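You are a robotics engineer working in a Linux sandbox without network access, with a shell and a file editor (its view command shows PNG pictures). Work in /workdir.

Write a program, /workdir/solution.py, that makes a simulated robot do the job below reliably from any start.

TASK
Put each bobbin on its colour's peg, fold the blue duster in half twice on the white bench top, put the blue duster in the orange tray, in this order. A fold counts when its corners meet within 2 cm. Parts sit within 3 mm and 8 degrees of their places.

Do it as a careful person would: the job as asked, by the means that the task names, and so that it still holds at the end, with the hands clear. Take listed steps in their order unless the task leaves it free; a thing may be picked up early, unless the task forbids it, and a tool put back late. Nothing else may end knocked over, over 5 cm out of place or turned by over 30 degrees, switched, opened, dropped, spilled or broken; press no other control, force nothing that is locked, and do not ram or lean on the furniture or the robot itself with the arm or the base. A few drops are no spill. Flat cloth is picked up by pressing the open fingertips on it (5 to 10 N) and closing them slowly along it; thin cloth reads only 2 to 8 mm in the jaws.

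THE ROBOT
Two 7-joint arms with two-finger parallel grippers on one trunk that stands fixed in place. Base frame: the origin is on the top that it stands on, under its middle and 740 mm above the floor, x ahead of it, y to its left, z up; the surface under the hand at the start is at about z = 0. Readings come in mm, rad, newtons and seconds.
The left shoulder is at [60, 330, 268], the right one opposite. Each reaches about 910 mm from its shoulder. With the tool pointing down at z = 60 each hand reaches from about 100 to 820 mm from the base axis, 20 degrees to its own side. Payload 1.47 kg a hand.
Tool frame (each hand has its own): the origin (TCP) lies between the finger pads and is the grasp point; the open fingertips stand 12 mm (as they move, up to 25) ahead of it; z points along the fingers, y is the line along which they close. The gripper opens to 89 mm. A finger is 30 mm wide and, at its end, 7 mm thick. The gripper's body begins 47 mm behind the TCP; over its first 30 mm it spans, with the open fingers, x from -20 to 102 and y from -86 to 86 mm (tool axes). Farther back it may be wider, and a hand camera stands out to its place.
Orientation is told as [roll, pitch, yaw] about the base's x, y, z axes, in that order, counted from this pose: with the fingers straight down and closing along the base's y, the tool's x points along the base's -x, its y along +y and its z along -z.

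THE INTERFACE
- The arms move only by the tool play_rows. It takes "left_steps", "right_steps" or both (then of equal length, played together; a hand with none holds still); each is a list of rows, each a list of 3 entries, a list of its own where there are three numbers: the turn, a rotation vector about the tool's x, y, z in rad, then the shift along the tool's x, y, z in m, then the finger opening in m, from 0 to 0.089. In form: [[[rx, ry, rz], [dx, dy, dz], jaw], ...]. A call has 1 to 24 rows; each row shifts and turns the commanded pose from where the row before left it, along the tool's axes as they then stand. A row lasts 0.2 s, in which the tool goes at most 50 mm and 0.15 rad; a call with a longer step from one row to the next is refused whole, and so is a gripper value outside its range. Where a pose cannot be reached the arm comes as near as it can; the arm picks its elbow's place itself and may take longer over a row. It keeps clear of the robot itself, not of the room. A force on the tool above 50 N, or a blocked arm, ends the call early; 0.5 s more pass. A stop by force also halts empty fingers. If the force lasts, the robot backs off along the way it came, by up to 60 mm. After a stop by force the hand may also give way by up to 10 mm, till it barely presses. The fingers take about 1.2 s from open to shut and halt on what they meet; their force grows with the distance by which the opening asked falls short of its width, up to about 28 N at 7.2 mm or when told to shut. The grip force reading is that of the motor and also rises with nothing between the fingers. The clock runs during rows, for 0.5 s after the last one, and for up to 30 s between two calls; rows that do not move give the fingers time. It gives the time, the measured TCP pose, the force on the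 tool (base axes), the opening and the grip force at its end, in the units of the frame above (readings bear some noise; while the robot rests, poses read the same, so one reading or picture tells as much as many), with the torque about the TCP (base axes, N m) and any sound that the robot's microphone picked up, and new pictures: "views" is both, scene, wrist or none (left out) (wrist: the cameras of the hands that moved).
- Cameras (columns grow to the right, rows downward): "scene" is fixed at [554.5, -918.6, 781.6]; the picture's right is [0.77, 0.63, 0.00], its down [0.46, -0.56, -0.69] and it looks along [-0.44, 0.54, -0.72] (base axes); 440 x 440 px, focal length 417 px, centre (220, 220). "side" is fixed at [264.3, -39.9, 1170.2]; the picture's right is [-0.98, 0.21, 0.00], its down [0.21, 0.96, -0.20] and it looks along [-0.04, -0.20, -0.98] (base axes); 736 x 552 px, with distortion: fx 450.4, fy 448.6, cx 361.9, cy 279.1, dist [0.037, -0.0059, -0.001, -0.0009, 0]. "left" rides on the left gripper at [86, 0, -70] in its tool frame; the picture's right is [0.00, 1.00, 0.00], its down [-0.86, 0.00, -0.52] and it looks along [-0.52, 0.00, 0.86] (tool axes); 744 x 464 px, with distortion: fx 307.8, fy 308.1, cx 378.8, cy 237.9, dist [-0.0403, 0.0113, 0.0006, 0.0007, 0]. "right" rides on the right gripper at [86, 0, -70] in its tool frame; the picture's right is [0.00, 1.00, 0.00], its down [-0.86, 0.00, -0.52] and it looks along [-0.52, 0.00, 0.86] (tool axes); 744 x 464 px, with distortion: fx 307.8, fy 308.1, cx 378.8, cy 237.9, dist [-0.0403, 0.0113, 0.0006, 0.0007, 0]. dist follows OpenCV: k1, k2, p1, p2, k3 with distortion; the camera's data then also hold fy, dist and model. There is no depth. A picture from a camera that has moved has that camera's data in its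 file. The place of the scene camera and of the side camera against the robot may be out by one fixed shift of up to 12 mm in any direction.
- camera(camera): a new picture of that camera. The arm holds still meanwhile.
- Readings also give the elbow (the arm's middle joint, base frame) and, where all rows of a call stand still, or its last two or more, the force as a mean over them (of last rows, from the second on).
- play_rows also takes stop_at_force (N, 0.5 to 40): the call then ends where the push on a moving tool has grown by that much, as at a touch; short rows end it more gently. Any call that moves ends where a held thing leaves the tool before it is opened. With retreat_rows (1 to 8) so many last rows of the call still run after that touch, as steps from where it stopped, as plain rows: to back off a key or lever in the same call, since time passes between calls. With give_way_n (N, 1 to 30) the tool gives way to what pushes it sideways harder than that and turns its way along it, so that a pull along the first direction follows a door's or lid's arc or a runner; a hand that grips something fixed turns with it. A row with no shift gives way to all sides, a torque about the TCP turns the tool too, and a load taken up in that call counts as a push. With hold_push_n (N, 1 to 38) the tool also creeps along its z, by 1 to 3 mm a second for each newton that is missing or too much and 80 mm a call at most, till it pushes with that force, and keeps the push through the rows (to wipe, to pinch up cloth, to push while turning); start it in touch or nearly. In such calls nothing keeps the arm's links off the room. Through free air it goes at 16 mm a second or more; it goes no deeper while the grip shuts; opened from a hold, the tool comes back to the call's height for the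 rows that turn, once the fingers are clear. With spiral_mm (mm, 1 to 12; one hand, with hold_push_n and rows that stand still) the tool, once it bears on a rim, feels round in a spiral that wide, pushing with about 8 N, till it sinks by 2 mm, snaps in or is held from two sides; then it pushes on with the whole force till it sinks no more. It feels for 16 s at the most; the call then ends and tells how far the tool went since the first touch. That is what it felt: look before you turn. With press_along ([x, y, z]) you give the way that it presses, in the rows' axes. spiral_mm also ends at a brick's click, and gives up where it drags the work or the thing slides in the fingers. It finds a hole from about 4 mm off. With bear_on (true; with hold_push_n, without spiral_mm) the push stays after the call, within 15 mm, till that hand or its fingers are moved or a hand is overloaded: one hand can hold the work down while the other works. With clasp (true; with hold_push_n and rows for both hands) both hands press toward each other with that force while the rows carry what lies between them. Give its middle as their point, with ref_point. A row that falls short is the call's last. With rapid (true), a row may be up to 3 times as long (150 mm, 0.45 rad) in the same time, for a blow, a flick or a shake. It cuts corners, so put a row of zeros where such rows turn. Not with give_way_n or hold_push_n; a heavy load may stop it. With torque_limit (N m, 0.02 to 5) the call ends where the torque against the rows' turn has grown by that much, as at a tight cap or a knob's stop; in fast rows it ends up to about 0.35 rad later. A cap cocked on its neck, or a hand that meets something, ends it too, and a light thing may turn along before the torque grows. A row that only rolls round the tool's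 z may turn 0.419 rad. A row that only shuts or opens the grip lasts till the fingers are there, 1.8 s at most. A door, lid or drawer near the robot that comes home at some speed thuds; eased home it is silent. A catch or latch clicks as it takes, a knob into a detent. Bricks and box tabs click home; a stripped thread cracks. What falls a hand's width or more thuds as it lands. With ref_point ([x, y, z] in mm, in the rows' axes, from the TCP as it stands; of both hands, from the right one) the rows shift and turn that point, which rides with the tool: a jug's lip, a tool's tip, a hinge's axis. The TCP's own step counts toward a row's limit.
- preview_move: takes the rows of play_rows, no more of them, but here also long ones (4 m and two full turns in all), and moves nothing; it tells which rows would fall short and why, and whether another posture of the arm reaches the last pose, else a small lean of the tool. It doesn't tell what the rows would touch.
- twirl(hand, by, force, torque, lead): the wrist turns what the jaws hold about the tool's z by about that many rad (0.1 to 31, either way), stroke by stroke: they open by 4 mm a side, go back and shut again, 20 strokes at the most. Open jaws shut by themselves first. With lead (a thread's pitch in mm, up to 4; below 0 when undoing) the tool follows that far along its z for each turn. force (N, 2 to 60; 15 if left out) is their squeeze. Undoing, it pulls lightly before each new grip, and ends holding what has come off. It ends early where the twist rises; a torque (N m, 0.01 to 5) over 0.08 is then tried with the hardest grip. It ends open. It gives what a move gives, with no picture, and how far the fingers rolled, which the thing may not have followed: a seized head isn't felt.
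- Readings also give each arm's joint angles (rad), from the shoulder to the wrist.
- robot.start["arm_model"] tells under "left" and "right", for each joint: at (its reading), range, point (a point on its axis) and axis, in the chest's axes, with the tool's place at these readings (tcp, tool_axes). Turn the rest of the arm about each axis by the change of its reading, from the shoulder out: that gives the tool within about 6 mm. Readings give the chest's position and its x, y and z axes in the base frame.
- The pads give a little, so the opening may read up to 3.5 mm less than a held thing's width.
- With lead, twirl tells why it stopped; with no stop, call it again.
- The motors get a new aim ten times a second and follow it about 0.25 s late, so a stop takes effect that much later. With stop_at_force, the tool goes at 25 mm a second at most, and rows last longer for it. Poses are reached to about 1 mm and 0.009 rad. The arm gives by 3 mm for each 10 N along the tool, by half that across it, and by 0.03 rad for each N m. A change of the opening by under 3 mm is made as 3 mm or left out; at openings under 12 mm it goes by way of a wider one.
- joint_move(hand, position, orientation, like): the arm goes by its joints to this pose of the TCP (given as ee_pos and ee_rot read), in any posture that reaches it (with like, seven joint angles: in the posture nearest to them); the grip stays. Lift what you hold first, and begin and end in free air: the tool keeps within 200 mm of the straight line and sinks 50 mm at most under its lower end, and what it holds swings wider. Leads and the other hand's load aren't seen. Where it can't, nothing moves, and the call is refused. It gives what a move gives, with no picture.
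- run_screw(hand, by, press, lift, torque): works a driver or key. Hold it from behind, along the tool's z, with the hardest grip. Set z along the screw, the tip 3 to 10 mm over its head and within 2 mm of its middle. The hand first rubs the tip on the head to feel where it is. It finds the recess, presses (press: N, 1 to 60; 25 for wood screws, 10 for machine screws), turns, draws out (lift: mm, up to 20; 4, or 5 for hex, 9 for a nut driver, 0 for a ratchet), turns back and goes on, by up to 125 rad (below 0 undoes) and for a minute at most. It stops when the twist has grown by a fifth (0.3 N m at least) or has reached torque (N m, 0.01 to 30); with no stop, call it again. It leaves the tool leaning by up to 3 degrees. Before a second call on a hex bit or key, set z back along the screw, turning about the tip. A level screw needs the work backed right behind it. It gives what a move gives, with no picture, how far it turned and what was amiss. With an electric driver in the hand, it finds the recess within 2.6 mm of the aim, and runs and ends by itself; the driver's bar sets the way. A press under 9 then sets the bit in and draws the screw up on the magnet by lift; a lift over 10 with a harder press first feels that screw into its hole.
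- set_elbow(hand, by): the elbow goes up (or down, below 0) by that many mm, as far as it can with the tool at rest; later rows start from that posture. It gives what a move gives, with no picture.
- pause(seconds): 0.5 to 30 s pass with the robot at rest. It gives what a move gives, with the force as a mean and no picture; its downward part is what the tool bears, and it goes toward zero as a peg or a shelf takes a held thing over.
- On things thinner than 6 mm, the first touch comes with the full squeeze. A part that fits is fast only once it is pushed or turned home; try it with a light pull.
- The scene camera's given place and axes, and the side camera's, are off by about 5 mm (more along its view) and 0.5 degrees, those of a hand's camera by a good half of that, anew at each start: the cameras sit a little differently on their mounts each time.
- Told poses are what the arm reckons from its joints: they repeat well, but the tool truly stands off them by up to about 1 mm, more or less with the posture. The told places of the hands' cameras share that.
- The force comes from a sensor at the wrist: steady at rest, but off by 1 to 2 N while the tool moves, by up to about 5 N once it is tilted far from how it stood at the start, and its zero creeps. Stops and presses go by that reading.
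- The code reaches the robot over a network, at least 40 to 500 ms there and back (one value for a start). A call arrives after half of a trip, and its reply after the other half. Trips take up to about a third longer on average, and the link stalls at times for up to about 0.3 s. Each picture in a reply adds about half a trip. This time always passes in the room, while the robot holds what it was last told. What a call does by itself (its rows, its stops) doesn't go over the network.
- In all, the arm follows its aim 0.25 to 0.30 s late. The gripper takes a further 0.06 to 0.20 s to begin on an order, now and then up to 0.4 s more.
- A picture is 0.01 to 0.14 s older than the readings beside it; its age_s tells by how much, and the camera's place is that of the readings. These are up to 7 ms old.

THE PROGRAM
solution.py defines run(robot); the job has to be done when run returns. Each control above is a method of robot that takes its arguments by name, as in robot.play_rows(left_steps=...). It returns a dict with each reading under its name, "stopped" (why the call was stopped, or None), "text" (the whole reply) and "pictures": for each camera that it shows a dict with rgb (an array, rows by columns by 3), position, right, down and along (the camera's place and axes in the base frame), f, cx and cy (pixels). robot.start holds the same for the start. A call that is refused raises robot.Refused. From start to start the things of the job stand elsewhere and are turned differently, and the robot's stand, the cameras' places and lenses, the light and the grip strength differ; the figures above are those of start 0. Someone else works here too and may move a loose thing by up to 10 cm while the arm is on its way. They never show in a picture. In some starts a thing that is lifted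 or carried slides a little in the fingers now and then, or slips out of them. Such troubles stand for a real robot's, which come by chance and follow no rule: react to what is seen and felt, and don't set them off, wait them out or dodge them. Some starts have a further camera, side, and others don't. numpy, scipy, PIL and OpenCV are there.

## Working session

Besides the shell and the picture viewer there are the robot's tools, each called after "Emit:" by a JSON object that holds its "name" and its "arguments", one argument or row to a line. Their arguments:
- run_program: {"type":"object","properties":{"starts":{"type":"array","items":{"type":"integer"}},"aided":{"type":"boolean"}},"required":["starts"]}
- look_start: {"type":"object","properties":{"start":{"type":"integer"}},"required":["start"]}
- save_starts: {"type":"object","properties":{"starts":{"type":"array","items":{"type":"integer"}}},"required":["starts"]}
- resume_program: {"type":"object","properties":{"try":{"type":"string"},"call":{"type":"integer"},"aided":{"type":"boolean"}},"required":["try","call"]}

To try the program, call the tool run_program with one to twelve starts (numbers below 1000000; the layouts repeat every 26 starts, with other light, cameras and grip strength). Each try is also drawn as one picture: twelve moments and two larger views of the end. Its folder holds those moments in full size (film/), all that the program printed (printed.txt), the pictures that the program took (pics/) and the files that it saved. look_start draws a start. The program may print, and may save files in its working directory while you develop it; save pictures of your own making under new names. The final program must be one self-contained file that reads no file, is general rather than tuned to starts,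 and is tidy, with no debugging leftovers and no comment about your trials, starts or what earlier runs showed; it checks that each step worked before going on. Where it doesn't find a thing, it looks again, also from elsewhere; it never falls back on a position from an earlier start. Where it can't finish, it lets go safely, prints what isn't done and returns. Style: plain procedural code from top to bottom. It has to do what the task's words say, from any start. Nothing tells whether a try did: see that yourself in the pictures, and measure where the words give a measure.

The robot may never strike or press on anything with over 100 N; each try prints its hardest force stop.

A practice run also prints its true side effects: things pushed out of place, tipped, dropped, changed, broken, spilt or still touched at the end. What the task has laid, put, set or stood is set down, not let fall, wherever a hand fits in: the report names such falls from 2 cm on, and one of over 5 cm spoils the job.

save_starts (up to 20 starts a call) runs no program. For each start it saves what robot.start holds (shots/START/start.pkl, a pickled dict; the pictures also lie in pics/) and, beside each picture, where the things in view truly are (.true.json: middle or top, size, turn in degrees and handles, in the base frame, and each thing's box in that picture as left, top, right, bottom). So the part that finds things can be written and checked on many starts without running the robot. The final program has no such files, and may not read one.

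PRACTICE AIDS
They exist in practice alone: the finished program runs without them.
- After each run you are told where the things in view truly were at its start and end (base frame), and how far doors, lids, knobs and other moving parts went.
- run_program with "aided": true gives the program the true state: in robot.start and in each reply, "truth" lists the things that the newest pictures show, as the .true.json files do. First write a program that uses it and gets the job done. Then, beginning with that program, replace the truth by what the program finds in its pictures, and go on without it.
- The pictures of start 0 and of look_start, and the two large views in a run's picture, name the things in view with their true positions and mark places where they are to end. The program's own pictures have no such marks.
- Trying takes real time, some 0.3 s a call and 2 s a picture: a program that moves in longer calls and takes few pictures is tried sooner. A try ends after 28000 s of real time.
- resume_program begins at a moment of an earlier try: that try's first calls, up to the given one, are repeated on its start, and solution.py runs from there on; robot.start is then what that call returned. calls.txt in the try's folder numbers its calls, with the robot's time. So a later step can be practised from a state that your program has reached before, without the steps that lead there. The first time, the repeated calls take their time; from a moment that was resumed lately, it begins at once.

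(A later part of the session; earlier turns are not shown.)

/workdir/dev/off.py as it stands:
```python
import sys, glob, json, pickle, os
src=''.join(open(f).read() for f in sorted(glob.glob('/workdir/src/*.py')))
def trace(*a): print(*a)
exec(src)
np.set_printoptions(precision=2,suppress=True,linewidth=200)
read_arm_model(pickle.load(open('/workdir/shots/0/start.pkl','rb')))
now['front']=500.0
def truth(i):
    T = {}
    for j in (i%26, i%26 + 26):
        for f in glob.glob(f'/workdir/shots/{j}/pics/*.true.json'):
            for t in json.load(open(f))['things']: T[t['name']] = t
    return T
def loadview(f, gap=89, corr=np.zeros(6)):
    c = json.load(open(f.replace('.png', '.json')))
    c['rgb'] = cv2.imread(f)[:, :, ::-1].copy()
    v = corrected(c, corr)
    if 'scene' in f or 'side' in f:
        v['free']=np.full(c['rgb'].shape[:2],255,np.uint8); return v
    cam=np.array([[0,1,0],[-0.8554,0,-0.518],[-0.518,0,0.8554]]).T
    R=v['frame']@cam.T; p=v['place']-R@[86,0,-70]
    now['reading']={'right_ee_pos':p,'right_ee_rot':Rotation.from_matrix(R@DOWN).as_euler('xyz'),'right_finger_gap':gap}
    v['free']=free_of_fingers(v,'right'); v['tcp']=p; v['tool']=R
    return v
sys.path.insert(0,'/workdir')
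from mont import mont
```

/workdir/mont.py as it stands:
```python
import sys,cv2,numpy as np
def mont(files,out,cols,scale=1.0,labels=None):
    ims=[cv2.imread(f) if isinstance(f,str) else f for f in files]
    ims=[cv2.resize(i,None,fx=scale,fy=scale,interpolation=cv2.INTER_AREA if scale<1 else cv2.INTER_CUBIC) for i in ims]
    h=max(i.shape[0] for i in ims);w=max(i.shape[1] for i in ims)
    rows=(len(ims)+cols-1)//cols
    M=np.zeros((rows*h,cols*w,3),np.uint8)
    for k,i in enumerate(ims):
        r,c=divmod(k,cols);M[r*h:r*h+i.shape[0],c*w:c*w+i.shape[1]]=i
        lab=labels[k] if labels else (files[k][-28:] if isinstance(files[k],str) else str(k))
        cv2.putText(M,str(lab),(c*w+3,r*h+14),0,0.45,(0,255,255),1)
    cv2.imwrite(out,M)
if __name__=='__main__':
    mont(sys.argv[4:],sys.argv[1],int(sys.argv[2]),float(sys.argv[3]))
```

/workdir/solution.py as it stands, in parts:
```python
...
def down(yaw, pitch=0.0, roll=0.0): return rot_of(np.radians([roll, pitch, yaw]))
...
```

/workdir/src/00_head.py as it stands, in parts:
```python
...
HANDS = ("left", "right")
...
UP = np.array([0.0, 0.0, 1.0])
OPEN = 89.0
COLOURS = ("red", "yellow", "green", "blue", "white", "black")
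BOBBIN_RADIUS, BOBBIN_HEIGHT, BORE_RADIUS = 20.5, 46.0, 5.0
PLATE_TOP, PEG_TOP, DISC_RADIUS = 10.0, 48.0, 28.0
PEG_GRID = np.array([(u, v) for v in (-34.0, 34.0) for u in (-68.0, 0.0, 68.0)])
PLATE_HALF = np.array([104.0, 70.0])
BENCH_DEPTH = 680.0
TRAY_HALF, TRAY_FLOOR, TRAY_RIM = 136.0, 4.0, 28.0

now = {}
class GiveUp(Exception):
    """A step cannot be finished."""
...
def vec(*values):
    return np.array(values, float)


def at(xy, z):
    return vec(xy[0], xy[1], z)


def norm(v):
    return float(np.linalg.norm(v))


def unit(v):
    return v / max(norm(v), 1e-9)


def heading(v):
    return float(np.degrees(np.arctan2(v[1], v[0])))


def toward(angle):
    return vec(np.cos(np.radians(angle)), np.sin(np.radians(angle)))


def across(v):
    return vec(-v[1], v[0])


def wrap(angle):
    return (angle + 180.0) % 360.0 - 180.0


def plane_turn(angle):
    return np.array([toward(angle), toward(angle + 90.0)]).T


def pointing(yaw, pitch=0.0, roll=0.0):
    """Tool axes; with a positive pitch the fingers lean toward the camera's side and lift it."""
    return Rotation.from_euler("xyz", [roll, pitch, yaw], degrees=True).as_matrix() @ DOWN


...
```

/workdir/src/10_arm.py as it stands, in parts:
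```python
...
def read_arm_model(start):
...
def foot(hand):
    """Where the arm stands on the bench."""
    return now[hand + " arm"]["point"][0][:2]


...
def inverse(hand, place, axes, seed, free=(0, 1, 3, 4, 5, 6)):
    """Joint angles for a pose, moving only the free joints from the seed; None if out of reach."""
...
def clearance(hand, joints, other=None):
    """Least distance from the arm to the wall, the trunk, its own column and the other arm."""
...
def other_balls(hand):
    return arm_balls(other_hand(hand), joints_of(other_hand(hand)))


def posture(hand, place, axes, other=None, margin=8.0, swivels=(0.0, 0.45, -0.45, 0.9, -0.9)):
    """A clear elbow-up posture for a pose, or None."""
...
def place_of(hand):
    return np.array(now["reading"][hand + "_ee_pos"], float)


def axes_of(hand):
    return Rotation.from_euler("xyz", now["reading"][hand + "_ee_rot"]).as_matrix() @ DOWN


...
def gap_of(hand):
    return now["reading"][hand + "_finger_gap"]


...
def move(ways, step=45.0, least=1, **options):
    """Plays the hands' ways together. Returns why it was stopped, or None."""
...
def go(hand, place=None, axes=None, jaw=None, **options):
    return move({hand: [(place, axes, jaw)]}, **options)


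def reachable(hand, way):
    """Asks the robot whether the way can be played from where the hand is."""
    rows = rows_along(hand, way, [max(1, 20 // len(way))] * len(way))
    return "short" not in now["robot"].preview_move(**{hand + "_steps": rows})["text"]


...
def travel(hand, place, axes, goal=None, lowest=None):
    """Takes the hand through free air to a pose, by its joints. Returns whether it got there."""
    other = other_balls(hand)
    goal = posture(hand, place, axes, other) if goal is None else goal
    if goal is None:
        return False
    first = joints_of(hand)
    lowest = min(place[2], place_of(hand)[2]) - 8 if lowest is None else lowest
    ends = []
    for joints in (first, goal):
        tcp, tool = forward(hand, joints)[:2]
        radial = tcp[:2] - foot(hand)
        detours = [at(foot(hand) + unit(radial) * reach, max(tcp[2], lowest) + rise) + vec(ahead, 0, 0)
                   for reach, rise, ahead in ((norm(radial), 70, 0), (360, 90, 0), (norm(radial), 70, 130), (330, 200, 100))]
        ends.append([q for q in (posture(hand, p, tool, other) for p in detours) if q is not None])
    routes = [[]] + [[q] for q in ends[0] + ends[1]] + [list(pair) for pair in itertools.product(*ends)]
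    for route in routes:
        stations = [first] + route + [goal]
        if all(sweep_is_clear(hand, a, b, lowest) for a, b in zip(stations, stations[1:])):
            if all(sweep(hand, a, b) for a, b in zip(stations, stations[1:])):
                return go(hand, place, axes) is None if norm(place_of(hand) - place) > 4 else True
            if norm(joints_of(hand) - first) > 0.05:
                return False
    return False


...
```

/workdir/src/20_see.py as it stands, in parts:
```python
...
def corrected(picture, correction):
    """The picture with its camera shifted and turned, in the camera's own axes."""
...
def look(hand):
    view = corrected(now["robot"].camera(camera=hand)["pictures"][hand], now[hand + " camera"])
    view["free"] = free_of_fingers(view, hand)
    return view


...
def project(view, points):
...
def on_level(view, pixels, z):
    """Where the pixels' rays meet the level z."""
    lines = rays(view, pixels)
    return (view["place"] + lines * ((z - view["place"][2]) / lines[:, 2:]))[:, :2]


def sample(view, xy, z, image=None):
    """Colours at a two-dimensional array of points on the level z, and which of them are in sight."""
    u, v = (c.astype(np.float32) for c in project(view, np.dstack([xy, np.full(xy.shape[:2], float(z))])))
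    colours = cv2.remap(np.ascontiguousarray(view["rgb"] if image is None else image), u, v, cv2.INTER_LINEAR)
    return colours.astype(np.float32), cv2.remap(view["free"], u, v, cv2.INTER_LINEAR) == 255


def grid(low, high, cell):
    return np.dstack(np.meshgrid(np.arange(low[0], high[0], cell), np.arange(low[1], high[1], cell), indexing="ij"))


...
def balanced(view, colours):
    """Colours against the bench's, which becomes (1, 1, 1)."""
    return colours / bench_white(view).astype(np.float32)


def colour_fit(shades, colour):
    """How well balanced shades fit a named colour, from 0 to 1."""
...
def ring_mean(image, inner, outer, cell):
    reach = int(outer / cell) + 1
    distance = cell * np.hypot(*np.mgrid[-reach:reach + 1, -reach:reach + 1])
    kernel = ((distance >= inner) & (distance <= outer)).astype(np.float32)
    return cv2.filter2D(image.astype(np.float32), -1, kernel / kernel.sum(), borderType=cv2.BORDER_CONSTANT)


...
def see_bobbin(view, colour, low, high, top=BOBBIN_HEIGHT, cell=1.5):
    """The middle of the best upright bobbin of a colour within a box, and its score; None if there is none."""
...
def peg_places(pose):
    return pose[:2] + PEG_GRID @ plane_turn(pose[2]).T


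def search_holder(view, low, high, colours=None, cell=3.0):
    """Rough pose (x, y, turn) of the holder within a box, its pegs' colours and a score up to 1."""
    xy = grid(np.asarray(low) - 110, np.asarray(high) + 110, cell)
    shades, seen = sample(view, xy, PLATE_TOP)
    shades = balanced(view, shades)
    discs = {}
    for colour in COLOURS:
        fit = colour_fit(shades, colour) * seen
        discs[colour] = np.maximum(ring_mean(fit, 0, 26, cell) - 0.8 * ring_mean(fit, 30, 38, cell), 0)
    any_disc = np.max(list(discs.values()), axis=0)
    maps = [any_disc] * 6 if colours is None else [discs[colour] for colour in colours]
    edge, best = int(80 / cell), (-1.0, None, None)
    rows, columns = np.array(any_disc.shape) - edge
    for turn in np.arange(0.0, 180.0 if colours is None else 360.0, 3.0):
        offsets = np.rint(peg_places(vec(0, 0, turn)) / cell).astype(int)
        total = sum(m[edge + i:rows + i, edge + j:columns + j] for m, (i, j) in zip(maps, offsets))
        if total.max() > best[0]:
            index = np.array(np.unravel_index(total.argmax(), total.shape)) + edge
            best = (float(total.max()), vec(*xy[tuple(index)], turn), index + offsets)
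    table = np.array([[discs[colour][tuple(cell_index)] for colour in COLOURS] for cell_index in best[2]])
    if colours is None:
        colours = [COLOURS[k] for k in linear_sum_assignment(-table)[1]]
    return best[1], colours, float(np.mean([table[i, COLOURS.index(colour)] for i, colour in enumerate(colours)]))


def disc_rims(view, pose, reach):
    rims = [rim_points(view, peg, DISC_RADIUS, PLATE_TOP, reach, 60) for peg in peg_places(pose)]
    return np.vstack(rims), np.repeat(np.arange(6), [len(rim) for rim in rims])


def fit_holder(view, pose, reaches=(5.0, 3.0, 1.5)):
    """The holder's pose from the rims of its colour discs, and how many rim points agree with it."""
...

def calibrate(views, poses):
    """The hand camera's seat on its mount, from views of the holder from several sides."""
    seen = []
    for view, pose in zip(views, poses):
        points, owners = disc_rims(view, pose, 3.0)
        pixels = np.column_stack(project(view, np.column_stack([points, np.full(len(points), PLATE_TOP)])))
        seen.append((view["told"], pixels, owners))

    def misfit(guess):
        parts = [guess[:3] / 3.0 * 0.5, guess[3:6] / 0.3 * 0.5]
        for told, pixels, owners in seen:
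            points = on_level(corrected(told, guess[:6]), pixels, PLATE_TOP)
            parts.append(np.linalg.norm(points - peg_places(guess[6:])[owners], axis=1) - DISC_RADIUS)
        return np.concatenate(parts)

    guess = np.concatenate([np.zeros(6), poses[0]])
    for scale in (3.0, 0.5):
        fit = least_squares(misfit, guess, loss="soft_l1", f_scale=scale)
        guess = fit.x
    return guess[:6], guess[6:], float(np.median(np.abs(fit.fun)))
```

View /workdir/v/a.png

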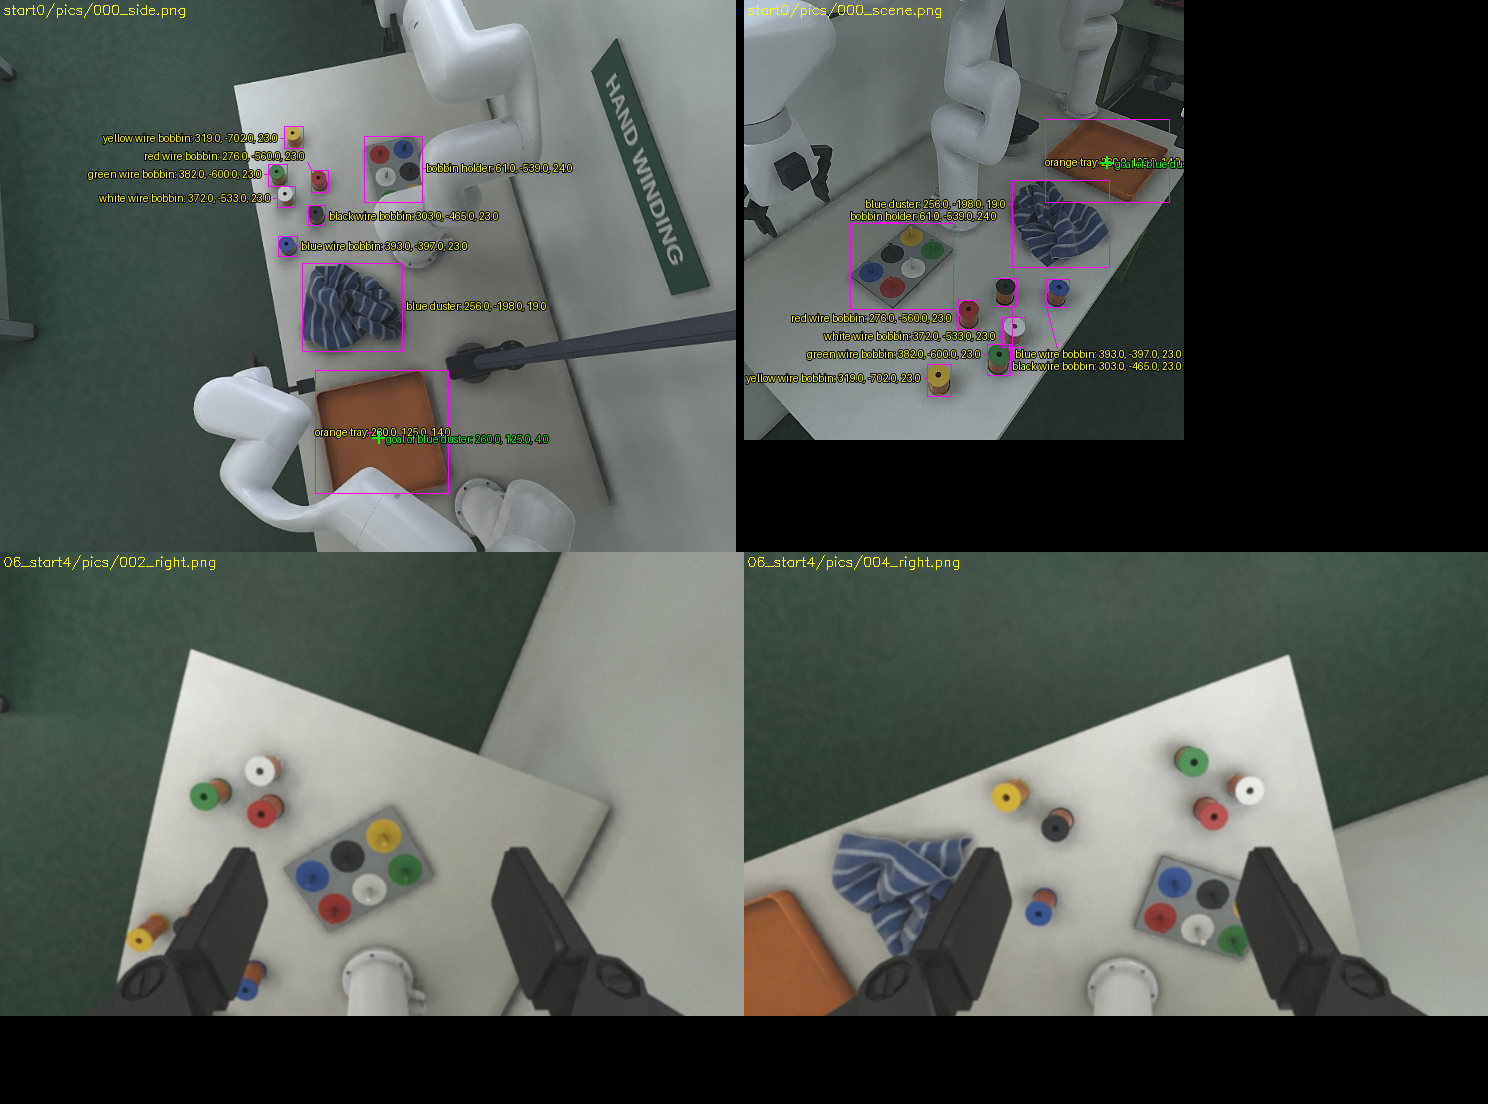

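```bash
cd /workdir && cat > dev/t2.py <<'EOF'
exec(open('/workdir/dev/off.py').read())
import time
for s in (3,4,10,15,22,24):
    fs=sorted(glob.glob(f'/workdir/runs/006_start{s}/pics/*_right.png'))[1:]
    T=truth(s); H=T['bobbin holder']
    vs=[loadview(f) for f in fs[3:6]]
    poses=[]
    for v in vs:
        c=vec(*H['centre'][:2])
        p,cols,sc=search_holder(v,c-60,c+60,['red','white','green','blue','black','yellow'])
        p,n=fit_holder(v,p); poses.append(p); print(s,v['tcp'],p,n,round(sc,2))
    t=time.time()
    corr,pose,res=calibrate(vs,poses)
    print('  ->',corr,pose,res,H['centre'],H['yaw'],round(time.time()-t,1))
    for f in fs[3:6]:
        v=loadview(f,corr=corr); print('     ',*fit_holder(v,pose))
EOF
python3 dev/t2.py
```

```text
3 [  11.18 -583.08  127.64] [  21.   -518.14   51.86] 118 0.82
3 [   9.   -604.26  199.63] [  22.94 -514.46   51.96] 205 0.77
3 [   9.03 -604.85  199.4 ] [  24.51 -520.     51.91] 187 0.9
  -> [-4.08  1.36 -3.83 -0.18  0.57 -1.16] [  22.5  -515.43   53.25] 0.17598099156092317 [25.0, -517.0, 24.0] 52.0 0.0
      [  22.47 -515.43   53.19] 326
      [  22.5  -515.46   53.33] 331
      [  22.56 -515.45   53.19] 336
4 [ 181.23 -558.82  129.42] [ 160.22 -514.62  230.63] 287 0.88
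4 [ 192.65 -578.27  199.53] [ 162.   -516.14  230.58] 305 0.93
4 [ 193.07 -577.49  200.08] [ 158.36 -515.78  230.52] 343 0.95
  -> [-0.07 -0.52 -1.96  0.1   0.15  0.27] [ 160.21 -515.86  230.35] 0.1841839499079576 [160.0, -516.0, 24.0] -129.0 0.0
      [ 160.18 -515.85  230.37] 304
      [ 160.21 -515.89  230.37] 331
      [ 160.28 -515.9   230.35] 352
10 [ 113.5  -584.96  127.96] [  99.98 -525.26  143.11] 304 0.86
10 [ 116.08 -603.91  200.13] [  96.73 -524.45  143.02] 339 0.91
10 [ 117.16 -603.06  200.03] [ 102.32 -522.34  142.95] 341 0.94
  -> [-0.68  1.21  0.78 -0.29  0.27 -0.17] [  98.95 -522.77  143.28] 0.1538599931659803 [99.0, -523.0, 24.0] 143.0 0.0
      [  98.89 -522.51  143.29] 314
      [  98.87 -522.91  143.31] 351
      [  99.08 -522.83  143.22] 342
15 [238.51 -43.55 274.61] [  33.22 -171.27  177.  ] 178 0.64
15 [232.14 -42.22 269.63] [  33.73 -172.32  176.92] 209 0.7
15 [ 62.83 -42.81 215.48] [  34.6  -174.28  176.95] 292 0.73
  -> [-10.03  -1.96   1.24  -0.18   1.47  -3.04] [  39.18 -180.17  180.24] 0.2896482179458477 [37.0, -172.0, 24.0] 177.0 0.0
      [  38.87 -180.05  180.24] 190
      [  39.45 -180.35  180.27] 207
      [  39.17 -180.14  180.32] 298
22 [  84.82 -586.77  126.56] [  85.54 -571.45  236.4 ] 226 0.89
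22 [  88.43 -609.56  199.91] [  86.45 -573.66  236.36] 282 0.87
22 [  89.11 -609.53  200.28] [  84.16 -572.32  236.43] 304 0.93
  -> [ 0.4  -3.24  1.55 -0.34  0.08 -0.02] [  85.08 -573.47  236.42] 0.1612623278226195 [85.0, -573.0, 24.0] -124.0 0.0
      [  85.06 -573.36  236.46] 332
      [  85.04 -573.52  236.4 ] 350
      [  85.17 -573.46  236.4 ] 350
24 [ 385.46 -522.33  339.57] [ 186.25 -124.19  353.09] 171 0.87
24 [ 399.1  -456.3   323.16] [ 187.71 -124.59  353.1 ] 174 0.89
24 [ 399.21 -456.73  323.07] [ 188.13 -125.29  353.11] 162 0.9
  -> [ 1.43  4.41 -4.73 -0.55  0.06 -0.52] [ 185.02 -114.77  353.95] 0.2648755568560439 [188.0, -115.0, 24.0] -6.0 0.0
      [ 184.98 -114.74  353.97] 287
      [ 184.82 -114.46  353.96] 309
      [ 185.2  -115.14  353.95] 308
```

```bash
cd /workdir && python3 mont.py v/a.png 3 0.66 $(ls runs/006_start4/pics/*_right.png | sed -n '5,13p')
```

```text
(no output)
```

View /workdir/v/a.png

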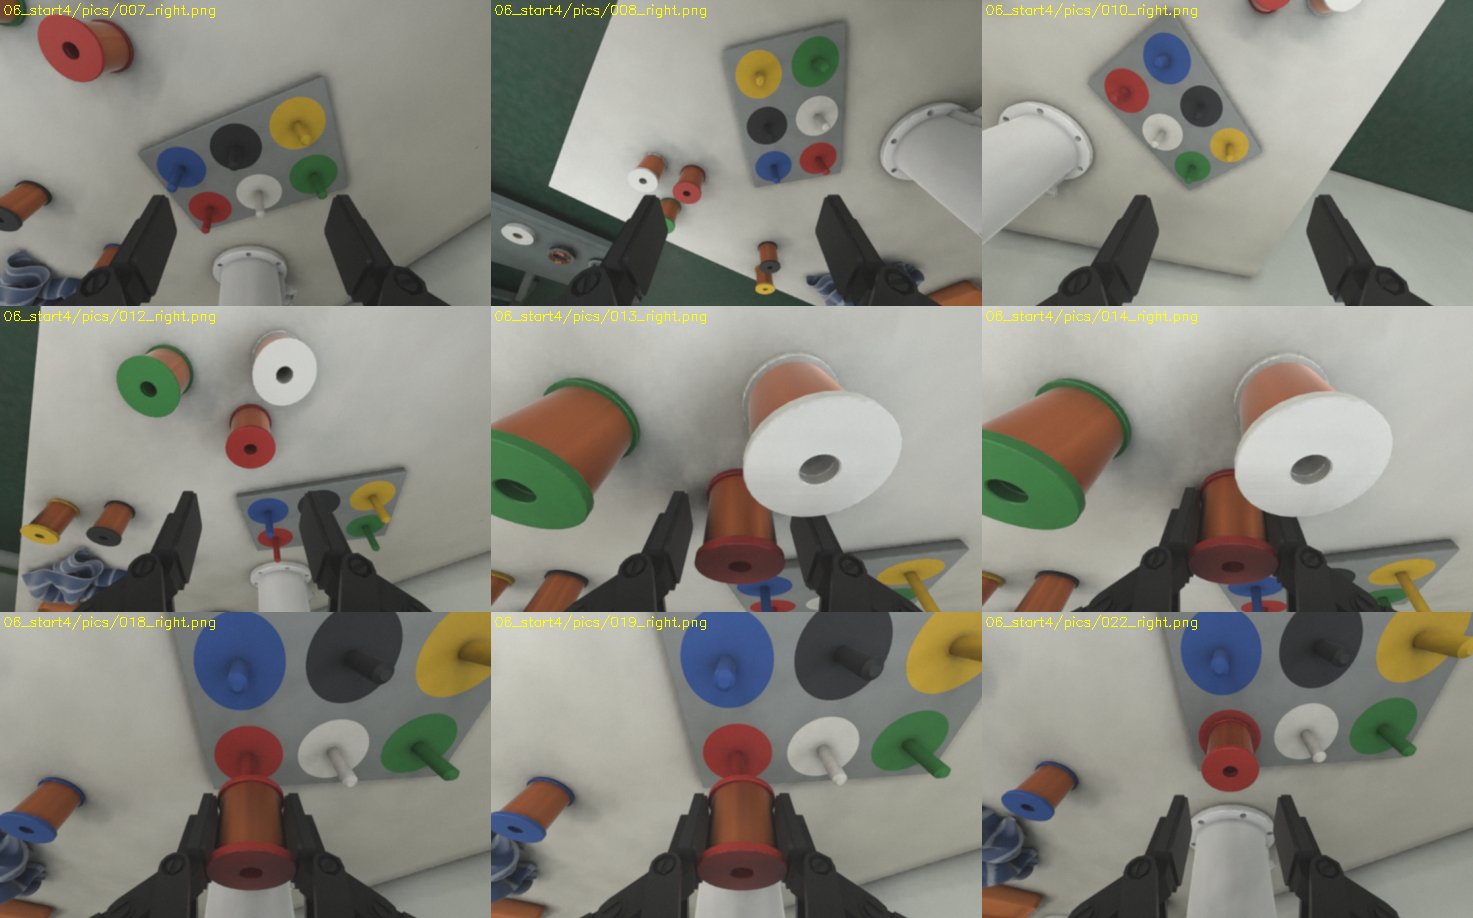

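```bash
cd /workdir && python3 - <<'EOF'
s=open('src/20_see.py').read()
i=s.index('def calibrate(')
s=s[:i]+'''def calibrate(views, poses):
    """The hand camera's seat on its mount, and the holder's pose, from views of it from several sides."""
    guess = np.concatenate([np.zeros(6), np.median(poses, axis=0)])
    for reach in (4.0, 2.5, 1.5):
        seen = []
        for view, pose in zip(views, poses):
            points, owners = disc_rims(view, pose, reach)
            near = np.abs(np.linalg.norm(points - peg_places(pose)[owners], axis=1) - DISC_RADIUS) < reach / 2
            pixels = np.column_stack(project(view, np.column_stack([points, np.full(len(points), PLATE_TOP)])))
            seen.append((view["told"], pixels[near], owners[near]))

        def misfit(values):
            parts = [values[:3] / 2.5, values[3:6] / 0.25]
            for told, pixels, owners in seen:
                points = on_level(corrected(told, values[:6]), pixels, PLATE_TOP)
                parts.append((np.linalg.norm(points - peg_places(values[6:])[owners], axis=1) - DISC_RADIUS) / reach)
            return np.concatenate(parts)

        guess = least_squares(misfit, guess).x
        views = [{**view, **corrected(view["told"], guess[:6])} for view in views]
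        poses = [fit_holder(view, guess[6:])[0] for view in views]
    return guess[:6], guess[6:], float(np.abs(np.array(poses) - guess[6:]).max())
'''
open('src/20_see.py','w').write(s)
EOF
python3 dev/t2.py | grep -A3 -e '->'
```

```text
  -> [-3.1   1.24 -3.83 -0.19  0.12 -0.22] [  24.09 -515.73   52.2 ] 0.18898176277568268 [25.0, -517.0, 24.0] 52.0 0.2
      [  23.9  -515.68   52.15] 318
      [  24.15 -515.82   52.28] 328
      [  24.18 -515.69   52.14] 333
--
  -> [ 0.03 -0.66 -1.96  0.07  0.18  0.07] [ 159.99 -515.98  230.56] 0.047808204221382766 [160.0, -516.0, 24.0] -129.0 0.2
      [ 159.94 -515.96  230.59] 306
      [ 160.02 -516.03  230.54] 338
      [ 160.01 -516.02  230.53] 347
--
  -> [-0.45  1.38  0.75 -0.25  0.17  0.03] [  99.26 -522.67  143.04] 0.27207872462474825 [99.0, -523.0, 24.0] 143.0 0.2
      [  99.17 -522.4   143.06] 314
      [  99.21 -522.82  143.09] 348
      [  99.41 -522.74  142.99] 344
--
  -> [ 0.42 -0.69  1.04 -0.05  0.17 -0.32] [  35.9  -173.07  177.25] 0.5303263071210722 [37.0, -172.0, 24.0] 177.0 0.2
      [  35.6  -172.54  177.22] 187
      [  36.18 -173.48  177.24] 214
      [  35.86 -173.06  177.29] 300
--
  -> [ 0.35 -2.92  1.55 -0.28  0.08  0.03] [  85.11 -573.44  236.38] 0.1483941655358194 [85.0, -573.0, 24.0] -124.0 0.2
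      [  85.11 -573.3   236.39] 334
      [  85.06 -573.53  236.37] 350
      [  85.23 -573.47  236.39] 351
--
  -> [-0.48  3.18 -3.68 -0.48 -0.02  0.01] [ 188.78 -115.39  353.34] 0.31617244388687027 [188.0, -115.0, 24.0] -6.0 0.2
      [ 188.74 -115.36  353.4 ] 300
      [ 188.54 -115.13  353.32] 312
      [ 188.92 -115.7   353.37] 308
```

```bash
cd /workdir && python3 - <<'EOF'
s=open('src/20_see.py').read()
old=s[s.index('def search_holder('):s.index('    any_disc = ')]
new='''def search_holder(view, low, high, colours=None, seated=(), cell=3.0):
    """Rough pose (x, y, turn) of the holder within a box, its pegs' colours and a score up to 1."""
    xy = grid(np.asarray(low) - 110, np.asarray(high) + 110, cell)
    discs = {}
    for colour in COLOURS:
        level, radius = (PLATE_TOP + BOBBIN_HEIGHT, BOBBIN_RADIUS) if colour in seated else (PLATE_TOP, DISC_RADIUS)
        shades, seen = sample(view, xy, level)
        fit = colour_fit(balanced(view, shades), colour) * seen
        discs[colour] = np.maximum(ring_mean(fit, 0, radius - 2, cell) - 0.8 * ring_mean(fit, radius + 2, radius + 10, cell), 0)
'''
s=s.replace(old,new)
s+='''

def on_holder(xy, margin=0.0):
    return np.all(np.abs((xy - now["holder"][:2]) @ plane_turn(now["holder"][2])) < PLATE_HALF + margin, axis=-1)


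def bench_edge(view, axis, sign, low, high):
    """Where the bench ends along x (axis 0) or y (axis 1) within a box, and how much of that edge is seen."""
    xy = grid(low, high, 3.0)
    colours, seen = sample(view, xy, 0)
    shades, seen, xy = (np.moveaxis(a, axis, 0)[::sign] for a in (balanced(view, colours), seen, xy))
    white = seen & (shades.min(axis=2) > 0.6) & (shades.min(axis=2) > 0.8 * shades.max(axis=2))
    edge = white[:-3] & seen[3:] & (np.abs(shades[:-3] - shades[3:]).max(axis=2) > 0.25)
    lengths = ndimage.gaussian_filter1d(3.0 * edge.sum(axis=1), 1.0)
    return float(xy[lengths.argmax(), 0, axis] + sign * 4.5), float(lengths.max())
'''
open('src/20_see.py','w').write(s)
EOF
cat > src/30_bobbins.py <<'EOF'


# ---------------------------------------------------------------- looking about

def side_of(hand):
    return 1 if hand == "left" else -1


def rise(hand, height):
    if place_of(hand)[2] < height - 5:
        go(hand, at(place_of(hand), height))


def park(hand):
    """Takes an empty hand out of the way, high over its own side of the bench."""
    rise(hand, 110)
    for azimuth, height in ((20, 400), (45, 400), (0, 450)):
        azimuth *= side_of(hand)
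        if travel(hand, at(foot(hand) + 340 * toward(azimuth), height), pointing(azimuth + 180)):
            return


def lookouts(hand):
    """Views of the bench from high up, from one place after another."""
    rise(hand, 110)
    for azimuth, reach, height, pitch in ((20, 380, 380, 12), (75, 380, 380, 12), (-35, 380, 380, 12),
                                          (-65, 380, 330, 0), (0, 300, 280, -5), (50, 450, 280, 5), (100, 300, 300, 0)):
        azimuth *= side_of(hand)
        if travel(hand, at(foot(hand) + reach * toward(azimuth), height), pointing(azimuth + 180, pitch)):
            yield look(hand)


def look_at(hand, xy, distance, turn=0.0, aside=0.0):
    """A view of a place on the bench, with the camera turned from its outer side by about that much; or None."""
    for lean, twist in itertools.product((0.0, 15.0, 30.0), (1.0, 0.6)):
        yaw = heading(xy - foot(hand)) + 180 + turn * twist
        axes = pointing(yaw, 22 - lean)
        sight = unit(axes @ vec(-0.39, 0, 0.92))
        place = at(xy + aside * across(toward(yaw)), 0) - distance * sight - axes @ vec(86, 0, -70)
        if travel(hand, place, axes):
            return look(hand)
    return None


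def survey():
    """Finds the bench's front edge and the holder, and picks the hand for the bobbins."""
    for hand in HANDS:
        park(hand)
    for hand in HANDS[::-1]:
        views = []
        for view in lookouts(hand):
            views.append(view)
            front, length = max((bench_edge(v, 0, 1, (300, -900), (750, 900)) for v in views), key=lambda e: e[1])
            view["holder"] = search_holder(view, foot(hand) - (200, 520), foot(hand) + (420, 520), cell=4.0)
            pose, colours, score = max((v["holder"] for v in views), key=lambda h: h[2])
            trace("survey", hand, front, length, view["holder"])
            if len(views) >= 3 and length > 250 and score > 0.5:
                now.update({"front": front, "holder": pose, "colours": colours, "survey": views})
                return min(HANDS, key=lambda h: norm(foot(h) - pose[:2]))
        park(hand)
    raise GiveUp("the bobbin holder is not in sight")


def track_holder(view):
    """Brings the holder's pose up to date from a view; tells whether it was seen."""
    pose, count = fit_holder(view, now["holder"], (3.0, 1.5))
    if count < 110:
        rough, _, score = search_holder(view, now["holder"][:2] - 130, now["holder"][:2] + 130, now["colours"], now["seated"])
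        other, other_count = fit_holder(view, rough)
        if score > 0.3 and other_count > count + 10:
            pose, count = other, other_count
    trace("holder", pose, count)
    if count >= 60:
        now["holder"] = vec(*pose[:2], now["holder"][2] + wrap(pose[2] - now["holder"][2]))
    return count >= 60


def find_holder(hand):
    views = (look_at(hand, now["holder"][:2], distance) for distance in (280, 380))
    if not any(view and track_holder(view) for view in itertools.chain(views, lookouts(hand))):
        raise GiveUp("the bobbin holder is lost from sight")


def calibrate_on_holder(hand):
    """Measures how the hand's camera sits on its mount."""
    for _ in range(3):
        views, poses = [], []
        for distance, turn, aside in ((260, -85, 40), (200, 0, 0), (260, 85, 40)):
            view = look_at(hand, now["holder"][:2], distance, turn, aside)
            if view and track_holder(view):
                views.append(view)
                poses.append(now["holder"])
        if len(views) > 1 and np.ptp(poses, axis=0).max() < 16:
            correction, pose, spread = calibrate(views, poses)
            trace("calibration", correction, pose, spread)
            if spread < 1.2:
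                now[hand + " camera"], now["holder"] = correction, pose
                return
        find_holder(hand)


# ---------------------------------------------------------------- bobbins

def peg_of(colour):
    return peg_places(now["holder"])[now["colours"].index(colour)]


def loose_bobbin(view, colour, low, high):
    """The foot (x, y, z) of an upright bobbin on the bench or the holder's plate, with its score; or None."""
    found = []
    for level in (0.0, PLATE_TOP):
        seen = see_bobbin(view, colour, low, high, level + BOBBIN_HEIGHT)
        if seen and on_holder(seen[0]) == (level > 0) and (level == 0 or seen[1] > 0.3):
            found.append((at(seen[0], level), seen[1]))
    return max(found, key=lambda f: f[1], default=None)


def bobbin_anywhere(views, colour):
    found = (loose_bobbin(view, colour, (-200, -900), (now["front"], 900)) for view in views)
    return max((f for f in found if f), key=lambda f: f[1], default=(None,))[0]


def search_bobbin(hand, colour):
    """Looks all over the bench for a bobbin, and sets it upright if it lies on its side."""
    for view in lookouts(hand):
        spot = bobbin_anywhere([view], colour)
        if spot is not None:
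            return spot
    raise GiveUp(f"the {colour} bobbin is not in sight")


def approaches(hand, spot, pitch, obstacles=()):
    """Tool axes and hover postures for taking or setting a bobbin at a spot, the best first."""
    outward = heading(spot[:2] - foot(hand)) + 180

    def merit(turn):
        closing = across(toward(outward + turn))
        room = [norm(spot[:2] + side * 38 * closing - xy) - radius for xy, radius in obstacles for side in (-1, 1)]
        return min(room + [32.0]) - 0.06 * abs(turn)

    other = other_balls(hand)
    for turn in sorted(range(-165, 166, 15), key=merit, reverse=True):
        axes = pointing(outward + turn, pitch)
        low = posture(hand, spot + GRIP_HEIGHT * UP, axes, other, swivels=(0.0, 0.45, -0.45)) if merit(turn) > 8 else None
        high = None if low is None else inverse(hand, at(spot, HOVER), axes, low)
        if high is not None and clearance(hand, high, other) > 8:
            yield axes, high


def obstacles_for(colour):
    loose = [(spot[:2], BOBBIN_RADIUS) for c, spot in now["spots"].items() if c != colour and spot is not None]
    return loose + [(peg_of(c), BOBBIN_RADIUS if c in now["seated"] else BORE_RADIUS) for c in COLOURS]


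def hover_over(hand, spot, pitch, obstacles=()):
    """Goes over a spot in a posture from which the hand can sink onto it."""
    for axes, joints in itertools.islice(approaches(hand, spot, pitch, obstacles), 5):
        if travel(hand, at(spot, HOVER), axes, joints, HOVER - 10) and reachable(hand, [(spot + GRIP_HEIGHT * UP, axes, None)]):
            return True
    return False


def holds_bobbin(hand):
    return 36 < gap_of(hand) < 44


def take_bobbin(hand, colour, pitch):
    """Grips and lifts a bobbin from the hover. Returns its place against the TCP in tool axes, or None."""
    spot, axes = now["spots"][colour], axes_of(hand)
    for height, tolerance in ((spot[2] + BOBBIN_HEIGHT + 32, 14.0), (spot[2] + GRIP_HEIGHT, 4.0)):
        view = look(hand)
        seen = loose_bobbin(view, colour, spot[:2] - 15, spot[:2] + 15)
        trace("take", colour, spot, seen)
        if seen is None or norm(seen[0] - spot) > tolerance:
            rise(hand, HOVER + 60)
            seen = loose_bobbin(look(hand), colour, spot[:2] - 150, spot[:2] + 150)
            now["spots"][colour] = seen and seen[0]
            return None
        spot = now["spots"][colour] = seen[0]
        if go(hand, at(spot, height), axes, 60.0, **({"stop_at_force": 10} if tolerance < 5 else {})):
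            rise(hand, HOVER)
            return None
    go(hand, jaw=0.0)
    gripped = holds_bobbin(hand)
    top = gripped and see_bobbin(look(hand), colour, spot[:2] - 8, spot[:2] + 8, spot[2] + BOBBIN_HEIGHT)
    held = axes_of(hand).T @ (spot - place_of(hand)) * (1, 0, 1)
    trace("gripped", gap_of(hand), held, top and axes_of(hand).T @ (at(top[0], spot[2]) - place_of(hand)))
    if not gripped:
        go(hand, jaw=60.0)
    go(hand, at(spot, HOVER), axes)
    return held if gripped and holds_bobbin(hand) else None


def seat_bobbin(hand, colour, held, pitch):
    """Carries the held bobbin to its peg and lowers it to the plate. Tells whether it got down."""
    for _ in range(4):
        if not holds_bobbin(hand) or not hover_over(hand, at(peg_of(colour), PLATE_TOP), pitch):
            return False
        planned, axes = peg_of(colour), axes_of(hand)
        if not track_holder(look(hand)):
            find_holder(hand)
        elif norm(peg_of(colour) - planned) < 12 and holds_bobbin(hand):
            go(hand, at(peg_of(colour), PEG_TOP + 7) - axes @ held, axes)
            aimed = peg_of(colour)
            if track_holder(look(hand)) and norm(peg_of(colour) - aimed) < 3 and holds_bobbin(hand):
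                seat = at(peg_of(colour), PLATE_TOP) - axes @ held
                truth_log("over peg", colour)
                move({hand: [(seat + (PEG_TOP - PLATE_TOP + 3) * UP, axes, None), (seat - 2 * UP, axes, None)]},
                     step=5.0, stop_at_force=8)
                trace("lowered", place_of(hand) - seat, now["reading"]["stopped"], now["reading"][hand + "_contact_force"])
                if place_of(hand)[2] > seat[2] + 12 and holds_bobbin(hand):
                    go(hand, least=3, hold_push_n=8, spiral_mm=5, press_along=(axes.T @ -UP).tolist())
                    trace("spiral", place_of(hand) - seat, now["reading"]["text"][:300])
                if place_of(hand)[2] < seat[2] + 12 and holds_bobbin(hand):
                    return True
            rise(hand, HOVER)
    return False


def set_down(hand, spot, held, pitch, obstacles):
    """Stands the held bobbin on the bench again."""
    if hover_over(hand, spot, pitch, obstacles):
        go(hand, spot - axes_of(hand) @ held + 14 * UP)
        go(hand, place_of(hand) - 20 * UP, step=4.0, stop_at_force=4)
        release_bobbin(hand)


def release_bobbin(hand):
    go(hand, jaw=53.0)
    rise(hand, HOVER)


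def put_bobbin(hand, colour):
    failed = []
    for _ in range(10):
        if now["spots"][colour] is None:
            now["spots"][colour] = search_bobbin(hand, colour)
        spot, peg, obstacles = now["spots"][colour], at(peg_of(colour), PLATE_TOP), obstacles_for(colour)
        pitches = (p for p in sorted((0, -8, -15, -22, 15, 30, 42), key=failed.count)
                   if any(approaches(hand, peg, p)) and any(approaches(hand, spot, p, obstacles)))
        pitch = next(pitches, None)
        trace("bobbin", colour, spot, "pitch", pitch)
        if pitch is None:
            break
        if not hover_over(hand, spot, pitch, obstacles):
            failed.append(pitch)
            continue
        held = take_bobbin(hand, colour, pitch)
        if held is None:
            continue
        spot = now["spots"][colour]
        if seat_bobbin(hand, colour, held, pitch):
            release_bobbin(hand)
            view = look(hand)
            seen = see_bobbin(view, colour, peg_of(colour) - 10, peg_of(colour) + 10, PLATE_TOP + BOBBIN_HEIGHT)
            trace("seated", colour, seen, peg_of(colour))
            if seen and norm(seen[0] - peg_of(colour)) < 5:
                now["seated"].append(colour)
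                now["spots"][colour] = None
                return
        elif holds_bobbin(hand):
            failed.append(pitch)
            set_down(hand, spot, held, pitch, obstacles)
            continue
        go(hand, jaw=60.0)
        now["spots"][colour] = None
    raise GiveUp(f"the {colour} bobbin is not on its peg")


def put_bobbins(hand):
    calibrate_on_holder(hand)
    views = [{**view, **corrected(view["told"], now[hand + " camera"])} for view in now.pop("survey")]
    now["spots"] = {colour: bobbin_anywhere(views, colour) for colour in COLOURS}
    trace("spots", now["spots"])
    for colour in sorted(COLOURS, key=lambda c: norm(peg_of(c) - foot(hand))):
        put_bobbin(hand, colour)
EOF
python3 - <<'EOF'
s=open('/workdir/src/00_head.py').read()
s=s.replace("PLATE_HALF = np.array([104.0, 70.0])\n","PLATE_HALF = np.array([104.0, 70.0])\nGRIP_HEIGHT, HOVER = 40.0, 115.0\n")
open('/workdir/src/00_head.py','w').write(s)
s=open('/workdir/src/10_arm.py').read()
s=s.replace("vec(ahead, 0, 0)\n                   for reach, rise, ahead","vec(ahead, 0, 0)\n                   for reach, lift, ahead").replace("max(tcp[2], lowest) + rise)","max(tcp[2], lowest) + lift)")
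open('/workdir/src/10_arm.py','w').write(s)
EOF
cat > src/90_main.py <<'EOF'


# ---------------------------------------------------------------- the job

def begin(robot):
    now.clear()
    now.update({"robot": robot, "reading": robot.start, "front": 500.0, "seated": []})
    read_arm_model(robot.start)
    for hand in HANDS:
        now[hand + " jaw"], now[hand + " camera"] = min(gap_of(hand), OPEN), np.zeros(6)


def run(robot):
    begin(robot)
    try:
        put_bobbins(survey())
    except GiveUp as reason:
        trace("GAVE UP", reason)
        print("Not done:", reason)
EOF
cat > dev/prelude.py <<'EOF'


import time as _time, pickle as _pickle
np.set_printoptions(precision=1, suppress=True, linewidth=200)
_T0 = _time.time()
def _fmt(a):
    if isinstance(a, (float, np.floating)): return f"{a:.2f}"
    if isinstance(a, (tuple, list)): return "(" + ", ".join(_fmt(b) for b in a) + ")"
    if isinstance(a, dict): return "{" + ", ".join(f"{k}: {_fmt(b)}" for k, b in a.items()) + "}"
    return str(a)
def trace(*a):
    with open('log.txt', 'a') as f:
        print(f"[{now['reading']['clock']:.0f}|{_time.time()-_T0:.0f}|c{_N[0]}]", *[_fmt(b) for b in a], file=f)
_N = [0]
_TRUTH = {}
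class Spy:
    def __init__(self, robot): self.r = robot; self.start = robot.start; self.Refused = robot.Refused; self.note(robot.start)
    def note(self, r):
        for t in (r.get('truth') or []): _TRUTH[t['name']] = t
    def __getattr__(self, name):
        f = getattr(self.r, name)
        def g(*a, **k):
            _N[0] += 1
            r = f(*a, **k); self.note(r); return r
        return g
def truth_log(tag, colour):
    t = _TRUTH.get(colour + ' wire bobbin')
    if t: trace("   truth", tag, t['centre'], t.get('tilt'), "peg", peg_of(colour), "H", _TRUTH['bobbin holder']['centre'], _TRUTH['bobbin holder']['yaw'])
_begin = begin
def begin(robot): _begin(Spy(robot))
EOF
cat > build.py <<'EOF'
import sys, glob, re
src = ''.join(open(f).read() for f in sorted(glob.glob('/workdir/src/*.py')))
if sys.argv[1:] == ['final']:
    import ast
    drop = set()
    for node in ast.walk(ast.parse(src)):
        if isinstance(node, ast.Expr) and isinstance(node.value, ast.Call) and getattr(node.value.func, 'id', '') in ('trace', 'truth_log', 'keep', 'cloth_log'):
            drop |= set(range(node.lineno, node.end_lineno + 1))
    src = ''.join(l for i, l in enumerate(src.splitlines(True), 1) if i not in drop)
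else:
    src += open('/workdir/dev/prelude.py').read() + ''.join('\n' + open(f).read() for f in sys.argv[1:])
compile(src, 'solution.py', 'exec')
open('/workdir/solution.py', 'w').write(src)
print(len(src.splitlines()), 'lines')
EOF
python3 build.py
cat > dev/t3.py <<'EOF'
exec(open('/workdir/dev/off.py').read())
import time
for s in (3,4,10,15,22,24):
    fs=sorted(glob.glob(f'/workdir/runs/006_start{s}/pics/*_right.png'))[1:]
    T=truth(s); H=T['bobbin holder']
    vs=[loadview(f) for f in fs[:3]]
    print(s,T['white bench top']['top'],[bench_edge(v,0,1,(300,-900),(750,900)) for v in vs],[bench_edge(v,1,-1,(0,-1000),(450,-450)) for v in vs])
    t=time.time()
    print([search_holder(v, foot('right') - (200, 520), foot('right') + (420, 520), cell=4.0)[::2] for v in vs],H['centre'],time.time()-t)
    now['holder']=vec(*H['centre'][:2],H['yaw']); now['colours']=['red','white','green','blue','black','yellow']; now['seated']=[]
    t=time.time()
    now['spots']={c:bobbin_anywhere(vs,c) for c in COLOURS}
    print([None if now['spots'][c] is None else round(norm(now['spots'][c][:2]-T[c+' wire bobbin']['centre'][:2])) for c in COLOURS],time.time()-t)
    now['reading']['left_joint angles']=posture('left',vec(380,440,400),pointing(200))
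    t=time.time()
    for c in COLOURS:
        spot=at(T[c+' wire bobbin']['centre'],0)
        print(c,next((p for p in (0,-8,-15,-22,15,30,42) if any(approaches('right',at(peg_of(c),10),p)) and any(approaches('right',spot,p,obstacles_for(c)))),None),end='; ')
    print(time.time()-t)
EOF
python3 dev/t3.py
```

```text
868 lines
3 [110.0, -260.0, 0.0] [(454.5, 424.378634496245), (463.5, 1039.0856229331398), (463.5, 957.6141983241182)] [(-911.5, 383.077027100051), (-911.5, 285.7277442302011), (-455.5, 11.82432954100395)]
[(array([  26., -520.,   51.]), 0.7048237323760986), (array([  78., -512.,  144.]), 0.4609644412994385), (array([ 214., -396.,   48.]), 0.08318901807069778)] [25.0, -517.0, 24.0] 0.1774585247039795
[5, 4, 3, 4, 3, 5] 4.962818622589111
red 0; yellow 42; green -15; blue 0; white -8; black -15; 1.2987127304077148
4 [160.0, -110.0, 0.0] [(511.5, 381.0341806569653), (508.5, 849.0201881514538), (505.5, 986.764750383584)] [(-758.5, 355.39123306015676), (-755.5, 245.38018182832155), (-518.5, 24.499120851979626)]
[(array([ 162., -516.,   51.]), 0.9182935357093811), (array([ 202., -460.,   51.]), 0.5754055380821228), (array([ 190., -364.,   51.]), 0.23607246577739716)] [160.0, -516.0, 24.0] 0.15639328956604004
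[2, 1, 1, 1, 2, 1] 5.168124198913574
red -15; yellow 0; green -8; blue -8; white -15; black 0; 0.34302806854248047
10 [160.0, -110.0, 0.0] [(514.5, 374.85232452247834), (514.5, 853.7468306105948), (514.5, 912.826498687522)] [(-761.5, 354.9203169890583), (-758.5, 228.51059538964898), (-512.5, 26.195064468361977)]
[(array([ 102., -524.,  141.]), 0.9302189946174622), (array([ 106., -520.,  144.]), 0.6088540554046631), (array([ 282., -332.,   39.]), 0.1816272884607315)] [99.0, -523.0, 24.0] 0.15413522720336914
[4, 5, 4, 4, 5, 5] 5.174737930297852
red 30; yellow -15; green 30; blue 0; white -15; black -8; 1.5015521049499512
15 [160.0, -10.0, 0.0] [(514.5, 259.3297867124509), (511.5, 776.0922832150071), (508.5, 871.215670304035)] [(-662.5, 412.0291585718568), (-659.5, 135.08161318240278), (-455.5, 2.810632464270011)]
[(array([ 454., -540.,   84.]), 0.17897462844848633), (array([ 290., -360.,   81.]), 0.270906001329422), (array([  34., -172.,  177.]), 0.6595402359962463)] [37.0, -172.0, 24.0] 0.14178705215454102
[1, 1, 1, 2, 2, 2] 4.609452724456787
red -8; yellow -15; green -8; blue -22; white -15; black -22; 0.922372579574585
22 [160.0, -210.0, 0.0] [(511.5, 426.4171904308442), (508.5, 978.2170587211624), (508.5, 1044.5834364148714)] [(-860.5, 354.19440265208846), (-860.5, 231.25786180240686), (-515.5, 21.452254358134585)]
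[(array([  86., -572.,   57.]), 0.8834863305091858), (array([ 150., -448.,   66.]), 0.36345374584198), (array([ 214., -408.,   48.]), 0.09148696810007095)] [85.0, -573.0, 24.0] 0.13756012916564941
[0, 1, 1, 0, 1, 2] 4.675189971923828
red -15; yellow 0; green 42; blue 0; white 0; black 0; 1.206465482711792
24 [160.0, 90.0, 0.0] [(502.5, 303.3863327588991), (502.5, 301.1396412493367), (502.5, 301.6105573204352)] [(-563.5, 149.05082292941208), (-563.5, 148.32490859244228), (-563.5, 149.05082292941208)]
[(array([ 186., -124.,  174.]), 0.8635163903236389), (array([ 186., -124.,  174.]), 0.864713191986084), (array([ 186., -124.,  174.]), 0.8657515048980713)] [188.0, -115.0, 24.0] 0.14155149459838867
[11, 8, 6, 10, 13, 205] 5.544086694717407
red -8; yellow 0; green -22; blue 0; white -8; black 0; 0.4129652976989746
```

```bash
cd /workdir && python3 - <<'EOF'
s=open('src/20_see.py').read()
i=s.index('    edge = white[:-3]')
s=s[:i]+'''    change = np.abs(shades[3:-3] - shades[4:-2]).max(axis=2) * (white[:-6] & seen[6:])
    best = ndimage.gaussian_filter1d(change.sum(axis=1), 1.0).argmax()
    return float(xy[best + 3, 0, axis] + sign * 1.5), 3.0 * np.sum(change[max(best - 1, 0):best + 2].sum(axis=0) > 0.15)
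'''
open('src/20_see.py','w').write(s)
EOF
python3 - <<'EOF'
exec(open('/workdir/dev/off.py').read())
for s in (3,4,10,15,22,24):
    fs=sorted(glob.glob(f'/workdir/runs/006_start{s}/pics/*_right.png'))[1:]
    T=truth(s); H=T['bobbin holder']
    vs=[loadview(f) for f in fs[:3]]
    print(s,T['white bench top']['top'],[bench_edge(v,0,1,(300,-900),(750,900)) for v in vs],[bench_edge(v,1,-1,(0,-1000),(450,-450)) for v in vs])
EOF
python3 build.py
```

```text
3 [110.0, -260.0, 0.0] [(454.5, np.float64(453.0)), (463.5, np.float64(1113.0)), (463.5, np.float64(1017.0))] [(-911.5, np.float64(441.0)), (-911.5, np.float64(414.0)), (-464.5, np.float64(24.0))]
4 [160.0, -110.0, 0.0] [(511.5, np.float64(402.0)), (508.5, np.float64(948.0)), (505.5, np.float64(1053.0))] [(-758.5, np.float64(450.0)), (-755.5, np.float64(297.0)), (-518.5, np.float64(27.0))]
10 [160.0, -110.0, 0.0] [(514.5, np.float64(408.0)), (514.5, np.float64(957.0)), (514.5, np.float64(1035.0))] [(-761.5, np.float64(450.0)), (-758.5, np.float64(306.0)), (-476.5, np.float64(51.0))]
15 [160.0, -10.0, 0.0] [(511.5, np.float64(267.0)), (511.5, np.float64(852.0)), (508.5, np.float64(948.0))] [(-665.5, np.float64(441.0)), (-659.5, np.float64(150.0)), (-461.5, np.float64(3.0))]
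22 [160.0, -210.0, 0.0] [(511.5, np.float64(468.0)), (511.5, np.float64(1050.0)), (511.5, np.float64(1107.0))] [(-860.5, np.float64(432.0)), (-860.5, np.float64(366.0)), (-497.5, np.float64(36.0))]
24 [160.0, 90.0, 0.0] [(502.5, np.float64(321.0)), (502.5, np.float64(321.0)), (502.5, np.float64(321.0))] [(-563.5, np.float64(183.0)), (-563.5, np.float64(183.0)), (-563.5, np.float64(183.0))]
868 lines
```

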